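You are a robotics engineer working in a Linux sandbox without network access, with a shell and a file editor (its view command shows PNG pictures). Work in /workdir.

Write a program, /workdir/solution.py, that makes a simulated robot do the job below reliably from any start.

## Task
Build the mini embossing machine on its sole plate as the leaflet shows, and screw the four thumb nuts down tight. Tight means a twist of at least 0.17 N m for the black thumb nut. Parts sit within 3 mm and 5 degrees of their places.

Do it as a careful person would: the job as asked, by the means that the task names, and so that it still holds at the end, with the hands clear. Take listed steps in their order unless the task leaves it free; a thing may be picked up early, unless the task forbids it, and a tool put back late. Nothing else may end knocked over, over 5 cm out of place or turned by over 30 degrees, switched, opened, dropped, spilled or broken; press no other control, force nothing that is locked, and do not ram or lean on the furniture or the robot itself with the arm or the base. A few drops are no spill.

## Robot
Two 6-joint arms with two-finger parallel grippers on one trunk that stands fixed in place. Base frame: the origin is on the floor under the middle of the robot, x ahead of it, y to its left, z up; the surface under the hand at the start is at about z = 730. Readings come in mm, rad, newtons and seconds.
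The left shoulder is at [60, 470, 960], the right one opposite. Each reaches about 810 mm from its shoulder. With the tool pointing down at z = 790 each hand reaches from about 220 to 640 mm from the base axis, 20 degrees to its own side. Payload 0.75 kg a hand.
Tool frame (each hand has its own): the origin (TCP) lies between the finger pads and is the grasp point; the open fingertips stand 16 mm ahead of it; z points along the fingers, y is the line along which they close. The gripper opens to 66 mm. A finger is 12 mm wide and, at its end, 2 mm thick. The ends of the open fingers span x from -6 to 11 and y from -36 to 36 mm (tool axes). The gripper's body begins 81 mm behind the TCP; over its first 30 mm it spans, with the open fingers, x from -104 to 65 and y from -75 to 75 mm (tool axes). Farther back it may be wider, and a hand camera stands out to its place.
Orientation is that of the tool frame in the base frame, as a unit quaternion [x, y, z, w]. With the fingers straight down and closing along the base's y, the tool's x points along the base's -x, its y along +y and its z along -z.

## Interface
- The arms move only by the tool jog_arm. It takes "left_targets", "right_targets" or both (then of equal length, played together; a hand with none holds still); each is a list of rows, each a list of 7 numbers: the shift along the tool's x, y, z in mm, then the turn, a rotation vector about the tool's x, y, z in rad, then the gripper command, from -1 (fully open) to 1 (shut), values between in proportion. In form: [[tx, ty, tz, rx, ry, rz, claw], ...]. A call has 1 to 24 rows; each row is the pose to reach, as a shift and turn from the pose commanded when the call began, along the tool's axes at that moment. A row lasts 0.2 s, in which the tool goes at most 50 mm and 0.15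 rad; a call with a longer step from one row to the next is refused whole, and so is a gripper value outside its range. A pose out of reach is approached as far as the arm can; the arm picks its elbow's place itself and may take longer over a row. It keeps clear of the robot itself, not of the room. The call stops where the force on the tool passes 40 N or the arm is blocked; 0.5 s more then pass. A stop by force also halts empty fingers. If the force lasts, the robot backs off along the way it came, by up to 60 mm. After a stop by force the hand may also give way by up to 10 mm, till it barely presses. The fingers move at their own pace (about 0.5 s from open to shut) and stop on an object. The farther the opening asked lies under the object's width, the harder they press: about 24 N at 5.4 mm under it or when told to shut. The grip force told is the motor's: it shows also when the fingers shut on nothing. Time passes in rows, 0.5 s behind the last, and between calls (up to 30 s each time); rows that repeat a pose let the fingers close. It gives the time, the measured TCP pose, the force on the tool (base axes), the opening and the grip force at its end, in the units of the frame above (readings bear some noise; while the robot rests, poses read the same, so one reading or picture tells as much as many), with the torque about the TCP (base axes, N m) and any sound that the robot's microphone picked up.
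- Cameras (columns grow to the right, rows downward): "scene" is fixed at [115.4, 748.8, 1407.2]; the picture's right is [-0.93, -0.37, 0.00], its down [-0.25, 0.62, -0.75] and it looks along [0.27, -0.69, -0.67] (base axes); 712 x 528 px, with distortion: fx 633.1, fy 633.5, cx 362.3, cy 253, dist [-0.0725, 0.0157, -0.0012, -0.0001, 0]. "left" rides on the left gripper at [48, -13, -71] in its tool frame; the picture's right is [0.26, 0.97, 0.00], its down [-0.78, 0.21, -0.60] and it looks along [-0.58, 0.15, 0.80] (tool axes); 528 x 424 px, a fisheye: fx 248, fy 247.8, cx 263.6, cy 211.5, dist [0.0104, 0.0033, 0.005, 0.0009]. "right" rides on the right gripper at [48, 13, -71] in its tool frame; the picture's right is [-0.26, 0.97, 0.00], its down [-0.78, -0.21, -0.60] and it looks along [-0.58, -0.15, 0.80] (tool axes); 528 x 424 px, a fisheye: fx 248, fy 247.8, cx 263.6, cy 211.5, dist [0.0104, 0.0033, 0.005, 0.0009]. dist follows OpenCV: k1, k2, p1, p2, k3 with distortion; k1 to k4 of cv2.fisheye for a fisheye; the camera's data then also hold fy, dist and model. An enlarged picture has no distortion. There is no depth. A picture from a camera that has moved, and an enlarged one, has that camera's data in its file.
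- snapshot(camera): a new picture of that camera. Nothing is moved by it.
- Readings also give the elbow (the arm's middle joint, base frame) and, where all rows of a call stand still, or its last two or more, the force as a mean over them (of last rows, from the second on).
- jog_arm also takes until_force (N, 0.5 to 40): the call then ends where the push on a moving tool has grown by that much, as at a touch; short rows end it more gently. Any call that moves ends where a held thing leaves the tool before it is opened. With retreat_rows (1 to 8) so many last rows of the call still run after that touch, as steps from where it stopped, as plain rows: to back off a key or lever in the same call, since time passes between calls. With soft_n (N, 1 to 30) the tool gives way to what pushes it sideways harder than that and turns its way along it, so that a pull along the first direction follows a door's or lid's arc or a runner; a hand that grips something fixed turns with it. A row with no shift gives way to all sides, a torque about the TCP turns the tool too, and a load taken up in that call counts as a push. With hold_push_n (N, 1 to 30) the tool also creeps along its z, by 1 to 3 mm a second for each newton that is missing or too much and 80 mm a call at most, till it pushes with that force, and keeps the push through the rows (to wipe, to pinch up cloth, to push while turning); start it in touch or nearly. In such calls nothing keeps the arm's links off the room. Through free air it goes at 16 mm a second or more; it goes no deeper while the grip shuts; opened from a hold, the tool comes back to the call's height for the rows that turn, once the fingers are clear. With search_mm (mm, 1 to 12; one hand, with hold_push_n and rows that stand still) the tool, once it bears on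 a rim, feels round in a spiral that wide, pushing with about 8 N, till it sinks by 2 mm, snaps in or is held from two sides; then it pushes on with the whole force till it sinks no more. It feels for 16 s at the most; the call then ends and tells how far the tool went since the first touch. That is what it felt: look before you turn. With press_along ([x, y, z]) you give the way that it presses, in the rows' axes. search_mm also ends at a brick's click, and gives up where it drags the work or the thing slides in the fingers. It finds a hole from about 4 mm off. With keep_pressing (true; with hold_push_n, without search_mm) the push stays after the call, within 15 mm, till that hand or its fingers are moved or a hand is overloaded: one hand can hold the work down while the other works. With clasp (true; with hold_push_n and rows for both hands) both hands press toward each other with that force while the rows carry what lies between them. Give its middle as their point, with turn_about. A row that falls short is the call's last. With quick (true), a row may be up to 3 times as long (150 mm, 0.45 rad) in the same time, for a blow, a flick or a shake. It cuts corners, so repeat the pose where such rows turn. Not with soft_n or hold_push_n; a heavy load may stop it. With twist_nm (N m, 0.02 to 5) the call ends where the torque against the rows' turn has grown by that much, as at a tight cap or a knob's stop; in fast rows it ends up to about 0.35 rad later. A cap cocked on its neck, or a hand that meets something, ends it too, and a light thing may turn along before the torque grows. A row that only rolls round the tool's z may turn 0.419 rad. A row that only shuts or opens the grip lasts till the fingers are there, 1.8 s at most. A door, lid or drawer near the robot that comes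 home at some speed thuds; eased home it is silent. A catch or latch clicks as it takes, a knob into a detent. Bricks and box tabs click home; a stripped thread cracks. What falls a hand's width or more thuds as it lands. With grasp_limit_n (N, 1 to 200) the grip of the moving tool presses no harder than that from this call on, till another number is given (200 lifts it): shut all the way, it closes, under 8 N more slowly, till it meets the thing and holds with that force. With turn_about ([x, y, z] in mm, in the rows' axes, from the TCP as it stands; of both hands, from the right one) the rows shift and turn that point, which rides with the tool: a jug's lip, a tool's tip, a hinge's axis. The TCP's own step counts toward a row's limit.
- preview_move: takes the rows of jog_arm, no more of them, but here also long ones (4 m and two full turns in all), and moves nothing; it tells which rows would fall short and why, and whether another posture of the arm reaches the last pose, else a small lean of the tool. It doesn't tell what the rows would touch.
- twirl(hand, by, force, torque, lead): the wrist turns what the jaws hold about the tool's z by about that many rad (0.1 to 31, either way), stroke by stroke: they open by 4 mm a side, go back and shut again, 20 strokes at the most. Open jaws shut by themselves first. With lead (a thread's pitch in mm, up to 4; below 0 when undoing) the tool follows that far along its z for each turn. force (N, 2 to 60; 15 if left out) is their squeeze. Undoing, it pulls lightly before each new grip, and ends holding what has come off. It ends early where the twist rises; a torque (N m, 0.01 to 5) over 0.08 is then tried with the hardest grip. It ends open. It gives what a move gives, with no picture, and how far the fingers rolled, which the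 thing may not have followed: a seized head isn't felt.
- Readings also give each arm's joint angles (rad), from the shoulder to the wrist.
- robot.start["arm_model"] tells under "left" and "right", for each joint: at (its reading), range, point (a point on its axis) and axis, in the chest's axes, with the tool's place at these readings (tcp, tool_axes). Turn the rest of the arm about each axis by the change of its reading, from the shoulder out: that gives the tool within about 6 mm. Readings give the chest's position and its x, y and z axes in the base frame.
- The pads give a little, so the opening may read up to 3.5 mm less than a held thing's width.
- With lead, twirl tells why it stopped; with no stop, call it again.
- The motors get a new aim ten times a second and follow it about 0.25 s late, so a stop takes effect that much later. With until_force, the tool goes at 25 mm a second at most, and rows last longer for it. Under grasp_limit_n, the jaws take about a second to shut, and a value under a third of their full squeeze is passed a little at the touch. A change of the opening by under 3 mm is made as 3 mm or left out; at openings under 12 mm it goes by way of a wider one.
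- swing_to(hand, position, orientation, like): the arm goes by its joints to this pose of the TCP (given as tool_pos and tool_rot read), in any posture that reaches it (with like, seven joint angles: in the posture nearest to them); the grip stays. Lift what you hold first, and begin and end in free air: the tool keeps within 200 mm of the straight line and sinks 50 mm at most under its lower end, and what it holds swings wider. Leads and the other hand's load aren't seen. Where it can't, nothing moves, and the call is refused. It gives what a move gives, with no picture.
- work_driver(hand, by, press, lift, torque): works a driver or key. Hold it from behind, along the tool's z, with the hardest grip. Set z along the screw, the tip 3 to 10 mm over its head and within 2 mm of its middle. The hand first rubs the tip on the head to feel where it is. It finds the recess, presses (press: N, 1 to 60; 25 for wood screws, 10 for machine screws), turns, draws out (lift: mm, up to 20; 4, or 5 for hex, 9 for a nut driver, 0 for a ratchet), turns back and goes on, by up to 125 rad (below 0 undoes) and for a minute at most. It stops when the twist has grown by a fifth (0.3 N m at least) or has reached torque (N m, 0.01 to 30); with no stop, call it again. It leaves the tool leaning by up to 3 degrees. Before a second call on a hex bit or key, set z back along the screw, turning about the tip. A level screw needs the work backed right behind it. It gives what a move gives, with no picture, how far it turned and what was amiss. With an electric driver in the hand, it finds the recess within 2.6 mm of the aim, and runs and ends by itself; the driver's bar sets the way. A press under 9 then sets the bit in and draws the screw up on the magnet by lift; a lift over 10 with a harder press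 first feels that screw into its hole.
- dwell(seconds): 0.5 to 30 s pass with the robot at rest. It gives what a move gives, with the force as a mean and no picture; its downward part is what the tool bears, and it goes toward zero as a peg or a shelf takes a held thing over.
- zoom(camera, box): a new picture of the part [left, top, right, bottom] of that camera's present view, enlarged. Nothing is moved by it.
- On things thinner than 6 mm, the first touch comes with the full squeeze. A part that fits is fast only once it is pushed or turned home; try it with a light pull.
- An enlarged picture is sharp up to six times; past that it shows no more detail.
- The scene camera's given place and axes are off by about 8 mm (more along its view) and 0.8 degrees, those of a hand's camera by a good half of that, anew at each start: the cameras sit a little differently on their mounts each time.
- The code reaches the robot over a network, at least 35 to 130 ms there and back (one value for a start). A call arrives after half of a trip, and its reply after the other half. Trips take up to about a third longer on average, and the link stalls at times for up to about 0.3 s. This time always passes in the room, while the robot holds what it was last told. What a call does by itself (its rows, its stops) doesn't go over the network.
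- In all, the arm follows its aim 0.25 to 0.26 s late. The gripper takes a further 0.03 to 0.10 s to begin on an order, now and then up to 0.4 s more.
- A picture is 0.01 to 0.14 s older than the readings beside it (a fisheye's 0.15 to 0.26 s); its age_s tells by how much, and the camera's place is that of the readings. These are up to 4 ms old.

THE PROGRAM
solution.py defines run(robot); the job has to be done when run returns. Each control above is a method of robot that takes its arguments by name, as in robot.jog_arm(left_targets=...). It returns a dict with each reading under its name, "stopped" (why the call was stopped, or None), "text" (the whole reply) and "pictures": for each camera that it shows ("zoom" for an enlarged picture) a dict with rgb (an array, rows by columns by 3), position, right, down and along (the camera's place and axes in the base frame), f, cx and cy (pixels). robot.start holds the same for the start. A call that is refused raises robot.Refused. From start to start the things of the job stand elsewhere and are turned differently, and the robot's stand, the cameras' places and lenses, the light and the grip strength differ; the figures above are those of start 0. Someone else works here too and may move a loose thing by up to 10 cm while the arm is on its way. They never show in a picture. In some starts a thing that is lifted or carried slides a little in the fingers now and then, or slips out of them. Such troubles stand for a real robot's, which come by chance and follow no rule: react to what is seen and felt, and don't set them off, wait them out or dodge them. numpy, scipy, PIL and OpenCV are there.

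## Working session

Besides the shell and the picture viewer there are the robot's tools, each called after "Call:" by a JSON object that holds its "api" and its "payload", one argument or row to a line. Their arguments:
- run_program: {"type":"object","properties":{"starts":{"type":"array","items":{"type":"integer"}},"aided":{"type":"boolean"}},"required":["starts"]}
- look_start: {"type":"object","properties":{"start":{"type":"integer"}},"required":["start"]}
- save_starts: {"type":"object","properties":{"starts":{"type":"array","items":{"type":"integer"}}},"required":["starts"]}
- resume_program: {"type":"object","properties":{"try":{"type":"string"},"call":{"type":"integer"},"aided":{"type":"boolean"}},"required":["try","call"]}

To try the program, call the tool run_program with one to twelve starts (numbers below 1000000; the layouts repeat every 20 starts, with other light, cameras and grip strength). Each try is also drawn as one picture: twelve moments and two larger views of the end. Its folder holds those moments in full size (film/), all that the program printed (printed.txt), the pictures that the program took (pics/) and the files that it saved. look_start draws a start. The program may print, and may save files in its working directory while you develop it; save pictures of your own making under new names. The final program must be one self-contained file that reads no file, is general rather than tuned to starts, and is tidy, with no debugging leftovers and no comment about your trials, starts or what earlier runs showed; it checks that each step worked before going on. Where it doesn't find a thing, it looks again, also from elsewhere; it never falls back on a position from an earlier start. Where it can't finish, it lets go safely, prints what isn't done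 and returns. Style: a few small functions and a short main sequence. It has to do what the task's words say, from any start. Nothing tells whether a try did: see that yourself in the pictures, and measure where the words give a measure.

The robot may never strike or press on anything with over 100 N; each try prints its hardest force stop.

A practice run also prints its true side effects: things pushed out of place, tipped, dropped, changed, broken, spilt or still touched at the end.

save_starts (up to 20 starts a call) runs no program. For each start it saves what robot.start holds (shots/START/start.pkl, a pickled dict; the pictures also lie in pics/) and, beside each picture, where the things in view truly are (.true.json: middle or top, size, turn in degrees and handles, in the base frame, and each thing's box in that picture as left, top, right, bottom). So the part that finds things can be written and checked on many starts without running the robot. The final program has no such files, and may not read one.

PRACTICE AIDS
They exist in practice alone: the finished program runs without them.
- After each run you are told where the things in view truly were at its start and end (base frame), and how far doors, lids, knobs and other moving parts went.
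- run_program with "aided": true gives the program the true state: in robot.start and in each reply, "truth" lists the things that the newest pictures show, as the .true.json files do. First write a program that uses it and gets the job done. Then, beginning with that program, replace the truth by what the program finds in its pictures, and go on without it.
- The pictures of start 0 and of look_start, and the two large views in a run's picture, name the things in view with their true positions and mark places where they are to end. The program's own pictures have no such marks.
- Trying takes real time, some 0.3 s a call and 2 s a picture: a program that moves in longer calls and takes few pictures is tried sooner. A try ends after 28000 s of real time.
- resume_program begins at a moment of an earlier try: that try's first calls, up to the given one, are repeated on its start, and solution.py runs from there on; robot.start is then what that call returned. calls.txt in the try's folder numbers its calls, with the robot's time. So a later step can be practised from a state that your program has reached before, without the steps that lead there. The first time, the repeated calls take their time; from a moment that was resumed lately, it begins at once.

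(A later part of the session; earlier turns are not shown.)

```bash
cd /workdir && wc -l src/*.py && cat src/a_geometry.py src/b_shapes.py src/c_pictures.py
```

```text
   77 src/a_geometry.py
  166 src/b_shapes.py
  146 src/c_pictures.py
  266 src/d_arm.py
   56 src/e_finding.py
  177 src/f_fitting.py
  137 src/g_bench.py
  231 src/h_planning.py
  290 src/i_moves.py
   13 src/j_main.py
 1559 total
"""Builds the mini embossing machine with two soft arms and their hand cameras.

Lengths are in mm. The world frame has its origin on the mat, under the middle of the sole plate,
and its axes along the mat's grid. Each arm calibrates itself against that grid. Parts are found
by fitting their edges to pictures, and every move of a part is planned from a set of grasps.
"""
import collections
import functools
import itertools
import types

import cv2
import numpy as np
from numpy.linalg import inv, norm
from scipy.optimize import least_squares
from scipy.spatial import ConvexHull, KDTree
from scipy.spatial.transform import Rotation

X, Y, Z = np.eye(3)


class Trouble(Exception):
    """A step did not work."""


# ---------------------------------------------------------------- geometry

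def pose(shift=(0, 0, 0), turn=(0, 0, 0)):
    """4 x 4 poses from shifts and rotation vectors; both may be stacks."""
    shift, turn = np.broadcast_arrays(np.asarray(shift, float), np.asarray(turn, float))
    out = np.zeros(shift.shape[:-1] + (4, 4))
    out[..., :3, :3] = Rotation.from_rotvec(turn.reshape(-1, 3).copy()).as_matrix().reshape(turn.shape + (3,))
    out[..., :3, 3], out[..., 3, 3] = shift, 1
    return out


def spin(axis, degrees):
    return pose(turn=np.radians(degrees)[..., None] * axis)


def vector(poses):
    """Shift and rotation vector of poses, as six numbers each."""
    turn = Rotation.from_matrix(poses[..., :3, :3].reshape(-1, 3, 3)).as_rotvec()
    return np.concatenate([poses[..., :3, 3], turn.reshape(poses.shape[:-2] + (3,))], -1)


def apply(poses, points):
    return points @ poses[..., :3, :3].swapaxes(-1, -2) + (poses[..., None, :3, 3] if poses.ndim > 2 else poses[:3, 3])


def combos(*stacks):
    """All products of one pose from each stack."""
    out = np.eye(4)[None]
    for stack in stacks:
        out = (out[:, None] @ np.reshape(stack, (-1, 4, 4))).reshape(-1, 4, 4)
    return out


def unit(v):
    return v / (norm(v, axis=-1, keepdims=True) + 1e-12)


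def lattice(*axes):
    return np.array(list(itertools.product(*axes)), float)


def gap(a, b):
    """Distance (mm) and angle (degrees) between poses."""
    step = vector(inv(a) @ b)
    return norm(step[..., :3], axis=-1), np.degrees(norm(step[..., 3:], axis=-1))


def line(start, end):
    """Closely spaced poses on the straight way between two poses."""
    step = vector(inv(start) @ end)
    steps = np.linspace(0, step, int(max(norm(step[:3]) / 2, norm(step[3:]) / .01)) + 2)[1:]
    return start @ pose(steps[:, :3], steps[:, 3:])


# ---------------------------------------------------------------- the parts

def ring(radius, count=24):
    angles = (np.arange(count) + .5) * 2 * np.pi / count
    return radius * np.c_[np.cos(angles), np.sin(angles)]


def rounded(length, width, radius):
    corners = ring(radius, 16)
    return corners + np.sign(corners) * [length / 2 - radius, width / 2 - radius]


def prism(outline, low, high, axis=2):
    return np.vstack([np.insert(np.asarray(outline, float), axis, end, axis=1) for end in (low, high)])


def circle(radius, centre, normal):
    points = np.insert(ring(radius, 16), 2, 0, axis=1) + centre
    return np.vstack([points, points[:1]]), normal


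class Shape:
    """Convex solids, with outlines and thin dark ticks on their faces, cut into short edges that a picture can show."""

    def __init__(self, solids, marks=(), ticks=()):
        self.corners, self.planes, pieces, skin = np.vstack(solids), [], [], []
        for points in solids:
            hull = ConvexHull(points)
            normals = hull.equations[:, :3]
            self.planes.append(np.unique(hull.equations.round(3), axis=0))
            for face, corners in enumerate(hull.simplices):
                a, b, c = points[corners]
                shares = lattice(*(np.linspace(0, 1, int(norm(end - a) / 2.5) + 2) for end in (b, c)))
                skin.append(a + shares[shares.sum(1) < 1.001] @ [b - a, c - a])
                for k, other in enumerate(hull.neighbors[face]):
                    if other > face and normals[face] @ normals[other] < .9995:
                        pieces += self.cut(*points[np.delete(corners, k)], normals[face], normals[other])
        for points, normal in marks:
                pieces += self.cut(a, b, normal, normal)
        self.thin = np.arange(len(pieces) + len(ticks)) >= len(pieces)
        pieces += [(middle, 4 * Y, Z, Z) for middle in ticks]
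        self.middle = (self.corners.min(0) + self.corners.max(0)) / 2
        self.middles, self.steps, self.side_a, self.side_b = np.array(pieces).transpose(1, 0, 2)
        fold = (self.side_a * self.side_b).sum(1)
        self.drawn = fold > .9999
        self.sharp = (fold < .8) | self.drawn
        skin = np.vstack([self.corners, self.middles, *skin])
        self.skin = skin[np.unique(np.round(skin / 4), axis=0, return_index=True)[1]]

    @staticmethod
    def cut(a, b, side_a, side_b):
        count = int(norm(b - a) / 4) + 1
        return [(a + (b - a) * (k + .5) / count, (b - a) / count, side_a, side_b) for k in range(count)]

    def hides(self, eye, points, grow=-.3):
        """Which points the shape, grown by so much, hides from the eye."""
        hidden = np.zeros(len(points), bool)
        for planes in self.planes:
            slope = (points - eye) @ planes[:, :3].T + 1e-9
            share = (grow - planes[:, 3] - planes[:, :3] @ eye) / slope
            hidden |= np.where(slope < 0, share, 0).max(1) < np.where(slope > 0, share, 1).min(1).clip(max=1)
        return hidden

    def edges(self, eye):
        """Indices of the edge pieces that show from the eye."""
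        sight = self.middles - eye
        a, b = (self.side_a * sight).sum(1) < 0, (self.side_b * sight).sum(1) < 0
        index = np.nonzero((a != b) | (self.sharp & a))[0]
        return index[~self.hides(eye, self.middles[index])]


TIP = np.array([2, 0, 16])
GRID = 25
BOARD = np.array([[-185, -370], [135, 370]])
TABLE = -17
ROD_TOP = 110
RODS = lattice((-28, 28), (-46, 46), (0,))
BRACKETS = [lattice(sx * np.array(xs), sy * np.array(ys), (0, 7)) for sx in (-1, 1) for sy in (-1, 1)
            for xs, ys in (((73.5, 80.5), (36.5, 63.5)), ((53.5, 80.5), (56.5, 63.5)))]
PLATE = Shape([prism(rounded(146, 112, 6), 0, 10), *BRACKETS, *(prism(ring(3, 12), 10, ROD_TOP) + rod for rod in RODS),
               *(prism(ring(3, 12), 10, 17) + pin for pin in lattice((-48, 48), (-18, 18), (0,)))])


def ground(points):
    """The height of the mat or the table under points."""
    return np.where(((points[..., :2] > BOARD[0]) & (points[..., :2] < BOARD[1])).all(-1), 0., TABLE)


def on_plate(point):
    return (abs(point[:2]) < (73, 56)).all()


def pinches(axis, width, spots, depth=5, toll=0):
    """Grasps that close along an axis of the part, at these spots, from all round: tool poses, widths and tolls."""
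    facing = spin(Z, -90) if axis[0] else spin(X, 90) if axis[2] else np.eye(4)
    tools = combos(pose(spots), facing, spin(Y, np.arange(0, 360, 7.5)), spin(Z, np.array([0, 180])), pose(depth * Z - TIP))
    return tools, np.full(len(tools), width), np.full(len(tools), toll)


class Kind:
    """A kind of part: its shape and colour, the turns that leave it the same, the ways it can lie, and its grasps.
    On its way down into the machine it first meets something at the rim's height. It may be let go at the lifts
    over its seat. Twins are poses that look much alike, and a round part has an axis."""

    def __reduce__(self): return [k for k, v in globals().items() if v is self and k.isupper()][0]  # DEV

    def __init__(self, name, count, shape, colour, same, lying, grasps, rim=ROD_TOP, lifts=(0, 3, 6), holder=None, twins=(), axis=0 * Z):
        self.name, self.count, self.shape, self.colour, self.same = name, count, shape, colour, same
        self.tips, self.rim, self.lifts, self.twins, self.axis = colour not in ('steel', 'black'), rim, lifts, twins, axis
        turns = np.array([spin(axis, degrees) for axis, degrees in lying])
        self.rests = pose(-apply(turns, shape.corners)[..., 2].min(1)[:, None] * Z
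                          - apply(turns, shape.middle[None])[:, 0] * [1, 1, 0]) @ turns
        self.found_in = self.rests if holder is None else np.vstack([[pose(holder * Z)], self.rests])
        self.grasps, self.widths, self.tolls = map(np.concatenate, zip(*grasps))


def block(name, height, grooves):
    marks = [circle(4, (x, 0, z), Z if z else -Z) for x in (-28, 28) for z in (0, height)]
    for z in grooves:
        up, angles = (Z if z else -Z), np.linspace(0, np.pi, 7)[:, None]
        arc = 4.5 * (np.cos(angles) * X - np.sin(angles) * up) + z * Z
        marks += [(arc + 7 * side, side) for side in (Y, -Y)] + [(end + 7 * np.array([Y, -Y]), up) for end in arc[[0, -1]]]
    along, flips = (-26, -13, 0, 13, 26), [np.eye(4), pose(height * Z, np.pi * X)]
    return Kind(f'{name} bearing block', 2, Shape([prism(rounded(76.2, 14.2, 4), 0, height)], marks), name,
                combos(HALF_TURN, flips[:len(grooves)]),
                [(X, 0), (X, 90), (Y, 90), (X, 180)][:5 - len(grooves)],
                [pinches(Y, 14, lattice(along, (0,), sorted({6, height / 2, height - 6, height - 11}))),
                 pinches(Y, 14, lattice((-32, 0, 32), (0,), (3, height - 3)), 3, toll=1),
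                 pinches(Z, height, lattice((-16, 16, -32, 32), (0,), (height / 2,)), 3),
                 pinches(Z, height, lattice((-16, 16, -33, 33), (-4, 4), (height / 2,)), 2, toll=1)],
                lifts=(0, 6, 12, 20, 30, 42, 56, 70), twins=flips)


HALF_TURN = spin(Z, np.array([0, 180]))
ROLLER = np.vstack([prism(ring(11), -37, 37, 1), prism(ring(10), -38, 38, 1)]), prism(ring(4.1, 12), -53.8, 53.8, 1)
CRANK = (prism(np.vstack([ring(7.6, 16), ring(7.6, 16) - [0, 36.5]]), -62.3, -56.5, 1),
         prism(ring(6.5, 12) - [0, 36.5], -86, -62.3, 1))
ROLLER_GRASPS = pinches(X, 22, lattice((0,), (-12, 0, 12), (0,)), 7)
TEAL, CREAM, ORANGE = block('teal', 20, [20]), block('cream', 42, [0, 42]), block('orange', 24, [0])
PLAIN = Kind('plain roller', 1, Shape(ROLLER), 'steel', combos(HALF_TURN, spin(Y, np.arange(0, 360, 10))), [(X, 0)],
             [ROLLER_GRASPS], rim=41, holder=21.8, axis=Y)
CRANKED = Kind('roller with crank', 1, Shape(ROLLER + CRANK), 'steel', np.eye(4)[None], [(Y, 83), (Y, -83)],
               [(spin(Y, roll) @ ROLLER_GRASPS[0], *ROLLER_GRASPS[1:]) for roll in range(-90, 90, 10)], rim=83, holder=50)
BED_SHAPE = Shape([prism([(-28, 0), (20, 0), (28, 23), (28, 27.2), (25.2, 30), (-28, 30)], -29, 29, 1)],
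                  [(lattice((-25.5, 22.5), (-26, 26), (30,))[[0, 1, 3, 2, 0]], Z)],
                  [*lattice(np.arange(-23.1, 21, 4.8), (-24, 24), (30,)), *lattice((-3.9, 20.1), (-20, 20), (30,))])
BED = Kind('feed bed', 2, BED_SHAPE, 'cream', np.eye(4)[None], [(X, 0), (X, 180), (X, 90), (X, -90), (Y, -90)],
           [pinches(Y, 58, lattice((-15, 0, 15), (0,), (9, 16, 23))), pinches(X, 56, lattice((0,), (-14, 0, 14), (26,)), 2),
            pinches(Z, 30, lattice((-15, 0, 12), (-15, 0, 15), (15,)))],
           rim=17, lifts=(0, 3, 6, 8, 10), twins=combos(spin(Z, np.arange(0, 360, 90)), pose(np.outer((-1, 2), X))))
HOOD_SHAPE = Shape([prism(lattice((-38, 38), (-53, 53)), 0, 6), prism(rounded(12, 38, 4), 6, 24)],
                   [circle(3.9, rod + 6 * Z, Z) for rod in RODS])
HOOD = Kind('hood', 1, HOOD_SHAPE, 'teal', HALF_TURN, [(X, 0)], [pinches(X, 12, lattice((0,), (-9, 0, 9), (15, 18)))], holder=8.2)
NUT_SHAPE = Shape([prism(ring(6.6, 16), 0, 9),
                   np.vstack([prism(ring(11.7, 16), 10.5, 20.3), prism(ring(11.4, 16), 21, 21), prism(ring(6.6, 16), 8, 8)])],
                  [circle(3.3, (0, 0, 21), Z), circle(3.3, (0, 0, 0), -Z)])
NUT = Kind('thumb nut', 4, NUT_SHAPE, 'black', spin(Z, np.arange(0, 360, 15)), [(X, 0), (X, 180), (X, 90), (X, 62)],
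           [pinches(Y, 23, [[0, 0, 15.5]]), pinches(Y, 23, [[0, 0, 15.5]], 2, toll=.5), pinches(Y, 13, [[0, 0, 3.5]], 2, toll=.5)],
           lifts=(7,), axis=Z)
KINDS = HOOD, TEAL, ORANGE, NUT, CRANKED, PLAIN, BED, CREAM
LEAFLET = ((TEAL, pose([(0, 46, 10), (0, -46, 10)])), (PLAIN, pose([(0, 0, 30)])), (BED, combos(HALF_TURN, pose((41, 0, 10)))),
           (CREAM, pose([(0, 46, 30), (0, -46, 30)])), (CRANKED, pose([(0, 0, 72)])), (ORANGE, pose([(0, 46, 72), (0, -46, 72)])),
           (HOOD, pose([(0, 0, 96)])), (NUT, pose(RODS[2:] + 102 * Z)), (NUT, pose(RODS[:2] + 102 * Z)))


# ---------------------------------------------------------------- pictures

class Picture:
    """A hand camera's picture, with the camera's pose in the world."""

    def __init__(self, data, camera):
        self.rgb, self.camera, self.blockers = np.asarray(data['rgb']), camera, []
        self.focal = np.array([data['f'], data.get('fy', data['f'])])
        self.centre = np.array([data['cx'], data['cy']])
        self.fisheye = np.r_[1, data['dist']][::-1] if data.get('model') == 'fisheye' else None

    def project(self, points):
        local = apply(inv(self.camera), points)
        if self.fisheye is None:
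            return local[..., :2] / np.maximum(local[..., 2:], 1e-3) * self.focal + self.centre
        angle = np.arctan2(norm(local[..., :2], axis=-1, keepdims=True), local[..., 2:])
        return unit(local[..., :2]) * angle * np.polyval(self.fisheye, angle ** 2) * self.focal + self.centre

    def rays(self, pixels):
        """Directions in the camera's frame."""
        flat = (pixels - self.centre) / self.focal
        angle = radius = norm(flat, axis=-1, keepdims=True)
        if self.fisheye is None:
            angle = np.arctan(radius)
        else:
            for _ in range(5):
                angle = radius / np.polyval(self.fisheye, angle ** 2)
        return np.concatenate([unit(flat) * np.sin(angle), np.cos(angle)], -1)

    def on_level(self, pixels, height):
        """The world points at that height which the pixels show."""
        rays, eye = self.rays(pixels) @ self.camera[:3, :3].T, self.camera[:3, 3]
        return eye + rays * (height - eye[2]) / np.minimum(rays[..., 2:], -1e-3)

    def tones(self):
        """The picture without its thin bright lines."""
        return blur(cv2.morphologyEx(blur(np.sqrt(self.rgb + np.float32(8)), .6), cv2.MORPH_OPEN, np.ones((5, 5))), .6)

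    def grey(self):
        """The colour of the mat, from the greyish pixels where it should be."""
        pixels = lattice(*(np.arange(4, size, 8) for size in self.rgb.shape[1::-1]))
        colours = self.rgb[tuple(pixels.astype(int).T[::-1])].astype(float)
        mat = (ground(self.on_level(pixels, 0)) == 0) & (np.ptp(colours, axis=1) < .25 * colours.max(1)) & (colours.max(1) > 75)
        return np.median(colours[mat], axis=0) if mat.sum() > 50 else np.full(3, np.median(colours))

    def shows(self, points):
        """Which points lie in the picture and aren't hidden by the fingers or other known things."""
        pixels = self.project(points)
        good = ((pixels >= 4) & (pixels < np.array(self.rgb.shape[1::-1]) - 5)).all(-1)
        for shape, place in self.blockers:
            back = inv(place)
            good[good] = ~shape.hides(apply(back, self.camera[:3, 3]), apply(back, points[good]), grow=.7)
        return good


def blur(image, sigma):
    return cv2.GaussianBlur(image, (0, 0), sigma)


def slope(image, dx, dy):
    return cv2.Sobel(image, cv2.CV_32F, dx, dy, ksize=3, scale=(dx + dy) / 8)


def grid_lines(picture):
    """Points on thin bright lines over grey, and the lines' directions there."""
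    rgb = picture.rgb.astype(np.float32)
    grey = blur(np.log(rgb.mean(2) + 25), 1.1)
    gx, gy, xx, yy, xy = (slope(grey, *order) for order in ((1, 0), (0, 1), (2, 0), (0, 2), (1, 1)))
    weight = np.clip(np.hypot((xx - yy) / 2, xy) - (xx + yy) / 2, 0, .02) ** 2 / (np.hypot(yy - xx, 2 * xy) + 1e-9)
    angle = np.arctan2(blur(-2 * xy * weight, 2.5), blur((yy - xx) * weight, 2.5)) / 2
    nx, ny = np.cos(angle), np.sin(angle)
    curve = xx * nx * nx + 2 * xy * nx * ny + yy * ny * ny
    offset = -(gx * nx + gy * ny) / np.minimum(curve, -1e-6)
    colour, smooth = blur(rgb, 2), blur(grey, 2.5)
    good = ((curve < -.003) & (abs(offset) * np.maximum(abs(nx), abs(ny)) < .5) & (colour.mean(2) > 45)
            & (colour[..., 0] < 1.2 * colour[..., 2]) & (colour[..., 0] > .7 * colour[..., 2])
            & (np.hypot(slope(smooth, 1, 0), slope(smooth, 0, 1)) < .015))
    _, labels, stats, _ = cv2.connectedComponentsWithStats(good.astype(np.uint8))
    good &= (stats[:, cv2.CC_STAT_AREA] >= 6)[labels]
    normals = np.c_[nx[good], ny[good]]
    return np.argwhere(good)[:, ::-1] + offset[good][:, None] * normals, normals[:, ::-1] * [1, -1]


def wrap(value, period=GRID):
    return (value + period / 2) % period - period / 2


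def rough_camera(camera, rays, planes):
    """Turns the camera till the lines run along x or y, then shifts it till they fall on the grid."""
    turn, each = camera[:3, :3], np.arange(len(rays))
    for scale in (.15, .12, .1, .07, .05, .04, .03, .03):
        normals, sight = planes @ turn.T, rays @ turn.T
        errors = normals[:, :2] / np.sqrt(1 - sight[:, :2] ** 2)
        along = abs(errors).argmin(1)
        weight = 1 / (1 + (errors[each, along] / scale) ** 2) ** 2
        jacobian = np.cross(normals, np.eye(3)[along]) / np.sqrt(1 - sight[each, along, None] ** 2)
        step = np.linalg.solve(jacobian.T * weight @ jacobian + 2 * np.eye(3), jacobian.T * weight @ errors[each, along])
        turn = pose(turn=-step)[:3, :3] @ turn
    heights, best = camera[2, 3] + np.arange(-35, 35, 1.), (-1, camera)
    for tilt in pose(turn=lattice((-.03, 0, .03), (-.03, 0, .03), (0,)))[:, :3, :3]:
        sight = rays @ (tilt @ turn).T
        waves = np.exp(-2j * np.pi / GRID * np.outer(heights, sight[each, 1 - along] / sight[:, 2]).astype(np.float32))
        sums = waves @ ((weight * sight[:, 2] ** 4)[:, None] * np.eye(2)[1 - along])
        k = abs(sums).sum(1).argmax()
        if abs(sums[k]).sum() > best[0]:
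            found = pose([*camera[:2, 3] + wrap(-np.angle(sums[k]) * GRID / 2 / np.pi - camera[:2, 3]), heights[k]])
            found[:3, :3] = tilt @ turn
            best = abs(sums[k]).sum(), found
    return best[1]


def fit_grid(picture, rough):
    """Corrects the picture's camera pose by the mat's grid. Tells how many line points agree."""
    pixels, directions = grid_lines(picture)
    reach = 60 if rough else 3
    spots = picture.on_level(pixels, 0)
    keep = (norm(spots - picture.camera[:3, 3], axis=1) < 2.2 * picture.camera[2, 3]) & (
        (spots[:, :2] > BOARD[0] + 10 - reach) & (spots[:, :2] < BOARD[1] - 10 + reach)).all(1)
    if keep.sum() < 60:
        return 0
    rays = picture.rays(pixels[keep])
    planes = unit(np.cross(rays, picture.rays(pixels[keep] + directions[keep])))
    camera = rough_camera(picture.camera, rays, planes) if rough else picture.camera
    skew = (planes @ camera[:3, :3].T)[:, :2]
    axis, straight = np.eye(3)[abs(skew).argmax(1)], abs(skew).min(1) < .2
    prior, moved = np.diag(1 / np.repeat((10, .1) if rough else (1, .004), 3) ** 2), np.zeros(6)
    for scale in (5, 4, 3, 2, 1.5, 1.2, .8, .5, .5, .5)[0 if rough else 2:]:
        sight = rays @ camera[:3, :3].T
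        length = camera[2, 3] / -sight[:, 2:]
        across = axis - Z * (axis * sight).sum(1, keepdims=True) / sight[:, 2:]
        zoom = picture.focal[0] / (length * norm(across, axis=1, keepdims=True))
        errors = wrap(((camera[:3, 3] + sight * length) * axis).sum(1)) * zoom[:, 0]
        jacobian = np.c_[across, np.cross(sight * length, across)] * zoom
        weight = straight / (1 + (errors / scale) ** 2) ** 2
        step = -np.linalg.solve(jacobian.T * weight @ jacobian + prior, jacobian.T * weight @ errors + prior @ moved)
        moved += step
        camera = pose(camera[:3, 3] + step[:3], step[3:]) @ pose(-camera[:3, 3]) @ camera
    agree = int((weight > .25).sum())
    if agree < max(60, .45 * straight.sum()):
        return 0
    picture.camera = camera
    return agree
```

```bash
cd /workdir && cat src/d_arm.py src/e_finding.py
```

```text
# ---------------------------------------------------------------- the arms

UPPER_ARM, FOREARM, HAND = 305.9, 300, 200
LIMITS = np.array([[-2.9, .18, .38, -2.95, .3, -2.95], [2.9, 2.6, 2.4, 2.95, 2.1, 2.95]])
PLAY, SHOULDER = np.array([2.8, 19, 5.5, 2.2, 3.8, 3]) / 1000, np.eye(6)[1]
OPEN = 66
SAFE_HEIGHT = 138
HAND_BOXES = np.array([[[-21, -76, -103], [21, 76, -76]], [[-34, -45, -230], [34, 45, -96]],
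                       [[36, -32, -130], [73, 32, -64]], [[0, -32, -140], [73, 32, -94]],
                       [[-111, -26, -140], [0, 26, -97]]], np.float32)
HAND_BODY = np.vstack([lattice(*box.T) for box in HAND_BOXES])
STAND_CORNER, STAND_ROOM = np.array([40, -205]), 100
# Spread of the calibration's numbers: shoulder place and tilt, joint offsets, camera mount.
SPREAD = np.r_[100, 100, 8, .005, .005, .02, .012, .012, .04, .04, .04, 4, 4, 7, .008, .008, .008]


def forward(joints):
    """Tool poses, from the shoulder, for azimuth, elevation, elbow bend and the wrist's roll, pitch and roll."""
    out = np.eye(4)
    for k, (axis, length) in enumerate(zip((Z, -Y, Y, X, Y, X), (0, UPPER_ARM, FOREARM, 0, HAND, 0))):
        out = out @ pose(turn=joints[..., k, None] * axis) @ pose(length * X)
    return out @ spin(Y, 90)


def inverse(tools):
    x, y, z, place = (tools[..., :3, k] for k in range(4))
    wrist = place - HAND * z
    azimuth = np.arctan2(wrist[..., 1], wrist[..., 0])
    bend = np.arccos(np.clip(((wrist ** 2).sum(-1) - UPPER_ARM ** 2 - FOREARM ** 2) / (2 * UPPER_ARM * FOREARM), -1, 1))
    elevation = (np.arctan2(wrist[..., 2], norm(wrist[..., :2], axis=-1))
                 + np.arctan2(FOREARM * np.sin(bend), UPPER_ARM + FOREARM * np.cos(bend)))
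    rise = elevation - bend
    fore = np.stack([np.cos(rise) * np.cos(azimuth), np.cos(rise) * np.sin(azimuth), np.sin(rise)], -1)
    side = np.stack([-np.sin(azimuth), np.cos(azimuth), 0 * azimuth], -1)
    return np.stack([azimuth, elevation, bend, np.arctan2((z * side).sum(-1), (z * np.cross(side, fore)).sum(-1)),
                     np.arccos(np.clip((z * fore).sum(-1), -1, 1)),
                     np.arctan2((y * fore).sum(-1), -(x * fore).sum(-1))], -1)


def finger(opening, sign, length=70):
    """Corners of a finger, in the tool's frame."""
    return np.array([[TIP[0] + x * (4.5 + .35 * back), sign * (opening / 2 + y), TIP[2] - back]
                     for back in (0, length) for x in (-1, 1) for y in (.115 * back, min(2 + .49 * back, 28.5))])


FINGERS = {sign: Shape([finger(0, sign)]) for sign in (-1, 1)}


def hand_corners(opening):
    return np.vstack([finger(opening, -1), finger(opening, 1), HAND_BODY])


class Arm:
    """One arm with its camera. It takes and gives true poses in the world."""

    def __init__(self, robot, side):
        self.robot, self.side, start = robot, side, robot.start
        self.shoulder = np.add(start['chest position'], start['arm_model'][side]['point'][1])
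        self.expected = np.r_[self.shoulder - (450, 0, 730 - TABLE), np.zeros(14)]
        self.errors, self.local, self.fixes = self.expected.copy(), np.eye(4), []
        self.opening, self.asked, self.load, self.play = OPEN, OPEN, np.zeros((0, 3)), np.zeros(6)
        self.mishaps = []
        self.update(start)
        data = start['pictures'][side]
        camera = pose(data['position'] - self.shoulder,
                      Rotation.from_matrix(np.array([data['right'], data['down'], data['along']]).T).as_rotvec())
        self.given_mount = inv(self.read) @ camera
        self.lens = Picture(data, self.camera)

    def update(self, reply):
        def reading(name):
            return np.array(reply[f'{self.side}_{name}'], float)
        self.read = pose(reading('tool_pos') - self.shoulder, Rotation.from_quat(reading('tool_rot')).as_rotvec())
        self.joints, self.width = inverse(self.read), float(reading('width'))
        self.force, self.moment, self.stopped = reading('wrist_force'), reading('moment'), reply['stopped']

    def model(self, joints, errors):
        return pose(errors[:3], [*errors[3:5], 0]) @ forward(joints + errors[5:11])

    def mount(self, errors):
        return self.given_mount @ pose(errors[11:14], errors[14:])

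    @property
    def tool(self):
        return self.local @ self.model(self.joints, self.errors)

    @property
    def camera(self):
        return self.tool @ self.mount(self.errors)

    def solve(self, tools):
        """The joint readings at which the tool truly stands at these poses."""
        return inverse(inv(self.local @ pose(self.errors[:3], [*self.errors[3:5], 0])) @ tools) - self.errors[5:11]

    def slack(self, tools):
        """How far (rad) a stack of poses is inside the joints' limits, or the like for the hand's room from the robot's stand."""
        joints = self.solve(tools)
        slack = np.minimum(joints - LIMITS[0], LIMITS[1] - joints).min(-1)
        good = slack > -.1
        room = norm((apply(tools[good], HAND_BODY)[..., ::2] - self.errors[:3:2] - STAND_CORNER).clip(0), axis=-1).min(-1)
        slack[good] = np.minimum(slack[good], (room - STAND_ROOM) / 100)
        return slack

    def calibrate(self, afresh=False):
        """Fits the arm's errors to all camera poses that the grid gave. The first of them tells which cell is which."""
        joints, seen = map(np.array, zip(*self.fixes))

        def misfit(errors, spread):
            cameras = self.model(joints, errors) @ self.mount(errors)
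            shift = seen[:, :3, 3] - cameras[:, :3, 3]
            shift[1:, :2] = wrap(shift[1:, :2])
            shift[1:, :2] /= spread
            return np.r_[shift.ravel() / .5, vector(inv(cameras) @ seen)[:, 3:].ravel() / .0025,
                         (errors - self.expected) / SPREAD]
        for spread in (1e3, 10, 3, 1) if afresh else (1,):
            self.errors = least_squares(misfit, self.errors, x_scale=SPREAD, args=(spread,), max_nfev=25 if afresh else 4,
                                        loss='soft_l1' if spread > 10 else 'cauchy', f_scale=2).x

    def picture(self, data):
        picture = Picture(data, self.camera)
        picture.blockers = [(shape, self.tool @ pose(sign * self.width / 2 * Y)) for sign, shape in FINGERS.items()]
        return picture

    def snapshot(self):
        return self.picture(self.robot.snapshot(camera=self.side)['pictures'][self.side])

    def look(self):
        """Takes a picture and lets the grid in it correct where the arm believes it is."""
        picture = self.snapshot()
        if fit_grid(picture, rough=False) or fit_grid(picture, rough=True):
            if gap(picture.camera, self.camera)[0] < 6:
                self.fixes.append((self.joints, picture.camera))
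                self.calibrate()
                self.local = picture.camera @ inv(self.model(self.joints, self.errors) @ self.mount(self.errors))
        picture.camera = self.lens.camera = self.camera
        return picture

    def zoom(self, point, span):
        """An enlarged picture of so many mm around a point."""
        self.lens.camera = self.camera
        half = np.clip(self.lens.focal[0] * span / 2 / norm(point - self.camera[:3, 3]), 36, 170)
        middle = np.clip(self.lens.project(point), half, np.array(self.lens.rgb.shape[1::-1]) - half)
        box = [int(v) for v in np.r_[middle, middle].round() + int(half) * np.array([-1, -1, 1, 1])]
        return self.picture(self.robot.zoom(camera=self.side, box=box)['pictures']['zoom'])

    def jog(self, rows, **options):
        """Plays rows of shifts and turns. A change of the opening comes first."""
        rows = rows if self.opening == self.asked else [np.zeros(6), *rows]
        targets = [[*map(float, row), float(1 - 2 * self.opening / OPEN)] for row in rows]
        self.asked = self.opening
        self.update(self.robot.jog_arm(**{f'{self.side}_targets': targets}, **options))

    def follow(self, path, pace=40, **options):
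        """Drives through joint readings, at most so many mm a row. False if it was stopped.
        The command runs ahead of each joint by the play that the joint's friction leaves."""
        path = np.vstack([self.joints, path])
        progress = np.r_[0, np.cumsum(abs(np.diff(path, axis=0)).max(1) + 1e-9)]
        marks = np.linspace(0, progress[-1], int(progress[-1] / .004) + 2)
        path = np.array([np.interp(marks, progress, angles) for angles in path.T]).T
        radius = (UPPER_ARM * np.cos(path[:, 1]) + FOREARM * np.cos(path[:, 1] - path[:, 2]))[:, None]
        bands, plays = PLAY * np.where(SHOULDER, .5 + radius / 1050, 1), [self.play]
        for step, band in zip(np.diff(path, axis=0), bands):
            plays.append(np.clip(plays[-1] + step * band / .002, -band, band))
        aim, ahead = forward(self.joints + self.play), forward(path + plays)
        gone, k = np.r_[0, np.cumsum(norm(np.diff(forward(path)[:, :3, 3], axis=0), axis=1))], 0
        while k < len(path) - 1:
            steps, rows = vector(inv(aim) @ ahead), [np.zeros(6)]
            while k < len(path) - 1 and len(rows) < 23 and norm(rows[-1][3:]) < 2.7:
                sizes = norm((steps[k + 1:] - rows[-1]).reshape(-1, 2, 3), axis=2) / [46, .14]
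                k += max(np.r_[(sizes > 1).any(1) | (gone[k + 1:] - gone[k] > pace), True].argmax(), 1)
                rows.append(steps[k])
            self.jog(rows[1:] + rows[-1:], **options)
            aim = aim @ pose(rows[-1][:3], rows[-1][3:])
            if self.stopped:
                self.play = -SHOULDER * (radius[k] - 290) / 15000
                return False
        play = inverse(aim) - self.joints
        play += .5 * np.clip(plays[-1] - play, -.008, .008) * (abs(plays[-1]) > .9 * bands[-1])
        self.play = np.clip(play, -bands[-1] - .01, bands[-1] + .01)
        return True

    def move(self, tool, **options):
        """A straight move."""
        return self.follow(self.solve(line(self.tool, tool)), **options)

    def insist(self, path, **options):
        """Drives through free air. The joints' friction alone can stop the arm, so it goes on from where it got to."""
        for _ in range(3):
            if self.follow(path, **options):
                return True
            if 'force' not in self.stopped:
                break
            path = path[abs(path - self.joints).max(1).argmin():]
        return False

    def feel_down(self):
        """Feels round with a held part that bears on a rim, and pushes it in."""
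        self.jog(np.zeros((2, 6)), hold_push_n=4, search_mm=5, press_along=(-self.tool[2, :3]).tolist())
        self.play = 0 * self.play

    def settle(self, tool, within=.6, tries=5):
        """Corrects the pose till the soft joints have brought the tool there."""
        for _ in range(tries):
            distance, angle = gap(self.tool, tool)
            if max(distance, angle * .7) < within or not self.move(tool, pace=25):
                break
        return not self.stopped

    def lowest(self, tools):
        return apply(tools, np.vstack([hand_corners(OPEN), self.load]))[..., 2].min(-1)

    def raised(self, tool, by):
        """The pose lifted, and drawn in where the arm needs that."""
        inward = unit((self.errors[:3] - tool[:3, 3] + HAND * tool[:3, 2]) * [1, 1, 0])
        choices = pose(np.arange(0, 100, 2)[:, None] * inward + by * Z) @ tool
        return choices[(self.solve(choices)[:, 2] > LIMITS[0, 2] - .04).argmax()]

    def travel(self, tool):
        """Goes up, over everything on the table and down to a pose."""
        if max(gap(self.tool, tool)) < 10 and self.move(tool, pace=20):
            return
        start, end = (self.raised(place, max(SAFE_HEIGHT - self.lowest(place), 0)) for place in (self.tool, tool))
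        shares = np.linspace(0, 1, 300)[:, None]
        for hump in np.arange(0, .8, .04):
            over = self.solve(start) * (1 - shares) + self.solve(end) * shares
            over[:, 1:3] += hump * np.sin(np.pi * shares) ** .7 * [1, .6]
            if self.lowest(self.model(over[::6], self.errors)).min() > SAFE_HEIGHT - 6:
                break
        path = np.vstack([self.solve(line(self.tool, start)), over])
        if not (self.insist(path) and (gap(end, tool)[0] < 1 or self.insist(self.solve(line(self.tool, tool)), pace=30))):
            raise Trouble(f'the {self.side} arm met something on its way')

    def grip(self, opening):
        self.opening = opening
        self.jog(np.zeros((1, 6)))

    def viewpoints(self, point, distance):
        """Poses in reach from which the camera sees a point from above, clear of the fingers, and their slants."""
        ray = self.lens.rays(self.lens.centre - [0, 55])
        aimed = pose(turn=np.cross(ray, Z) / norm(ray[:2]) * np.arccos(ray[2])) @ inv(self.mount(self.errors))
        slants = np.radians(np.vstack([[0, 0], ring(12, 8), ring(24, 8), ring(36, 12)]))
        tools = combos(pose(point, np.c_[slants, 0 * slants[:, 0]]), spin(Z, np.arange(0, 360, 20)),
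                       pose(distance * Z, np.pi * X) @ aimed)
        good = (self.slack(tools) > .12) & (self.lowest(tools) > SAFE_HEIGHT - 10)
        return tools[good], np.repeat(norm(slants, axis=1), 18)[good]

    def view(self, point, distance=260, unlike=()):
        """Goes to see a point: steeply and with little travel, or else as unlike some earlier joint readings as may be."""
        for farther in (0, 30, 60):
            tools, slants = self.viewpoints(np.asarray(point, float), distance + farther)
            if len(tools):
                joints = self.solve(tools)
                cost = 6 * slants + abs(joints - self.joints).max(1)
                for earlier in unlike:
                    cost += 8 * np.exp(-norm((joints - earlier) * [0, 0, 0, 1.5, 1.5, .7], axis=1))
                self.travel(tools[cost.argmin()])
                return True
        return False

    def park(self):
        sign = np.sign(self.shoulder[1])
        home = np.array([-.3 * sign, 1.3, 1.5, 0, 1.2, np.clip(self.joints[5], -2.5, 2.5)])
        if abs(self.joints - home).max() > .15:
            self.travel(self.model(home, self.errors))


# ---------------------------------------------------------------- finding things

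def edge_maps(rgb, slack):
    """For eight directions, how clearly an edge runs that way near each pixel. Thin bright lines don't count."""
    image = blur(cv2.morphologyEx(blur(np.sqrt(rgb + np.float32(8)), .5), cv2.MORPH_OPEN, np.ones((3, 3))), .6)
    gx, gy = slope(image, 1, 0), slope(image, 0, 1)
    xx, yy, xy = (gx * gx).sum(2), (gy * gy).sum(2), (gx * gy).sum(2)
    rise, direction, maps = np.hypot(xx - yy, 2 * xy), np.arctan2(2 * xy, xx - yy), []
    for angle in np.arange(8) * np.pi / 8:
        across = np.array([round(np.cos(angle)), -round(np.sin(angle))])
        crest = (rise >= np.roll(rise, across, (0, 1))) & (rise >= np.roll(rise, -across, (0, 1)))
        clear = crest * rise / (rise + .12) * np.clip(-2.5 * np.cos(direction - 2 * angle) - 1.3, 0, 1)
        maps.append(blur(cv2.dilate(clear.astype(np.float32), np.ones((slack, slack))), .6))
    return np.array(maps)


def find_plate(picture):
    """The grid crossing on which the sole plate stands, if the picture shows it."""
    maps, eye = edge_maps(picture.rgb, 5), picture.camera[:3, 3]
    crossings = np.round(eye / GRID) * GRID * [1, 1, 0] + GRID * lattice(range(-10, 11), range(-10, 11), (0,))
    index = PLATE.edges(300 * Z)
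    index = index[PLATE.middles[index, 2] < 11]
    pixels, ends = (picture.project(crossings[:, None] + PLATE.middles[index] + k * PLATE.steps[index]) for k in (0, 1))
    bins = np.round(np.arctan2(*(ends - pixels).T[::-1]).T * 8 / np.pi).astype(int) % 8
    seen = ((pixels >= 0) & (pixels < np.array(maps.shape[:0:-1]) - 1)).all(-1)
    u, v = (pixels.round().astype(int) * seen[..., None]).transpose(2, 0, 1)
    scores = (maps[bins, v, u] * seen).mean(1)
    second, best = np.sort(scores)[-2:]
    return crossings[scores.argmax()] if best > .45 and best > 1.25 * second else None


def calibrate(arm):
    """Finds the sole plate, makes it the origin, and learns the arm's errors from a round of views."""
    sign = np.sign(arm.shoulder[1])
    for spot in ((0, 30), (50, -50), (-50, 110), (60, 60), (-60, -50), (0, 180), (0, -130)):
        if arm.view([spot[0], sign * spot[1], 0], 250):
            picture = arm.snapshot()
            plate = find_plate(picture) if fit_grid(picture, rough=True) else None
            if plate is not None:
                break
    else:
        raise Trouble(f'the {arm.side} camera does not find the sole plate')
    arm.expected[:3] -= plate
    arm.errors = arm.expected.copy()
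    arm.fixes = [(arm.joints, pose(-plate) @ picture.camera)]
    for spot in ((-110, 60), (0, 140), (-80, 250), (40, 260), (-110, 150), (-40, 60), (-20, 200), (-100, 220), (0, 100)):
        arm.calibrate(afresh=True)
        if len(arm.fixes) == 7:
            return
        if arm.view([spot[0], sign * spot[1], 0], 250, unlike=[joints for joints, _ in arm.fixes]):
            picture = arm.snapshot()
            if fit_grid(picture, rough=True):
                arm.fixes.append((arm.joints, picture.camera))
    raise Trouble(f'the {arm.side} camera does not see the grid')
```

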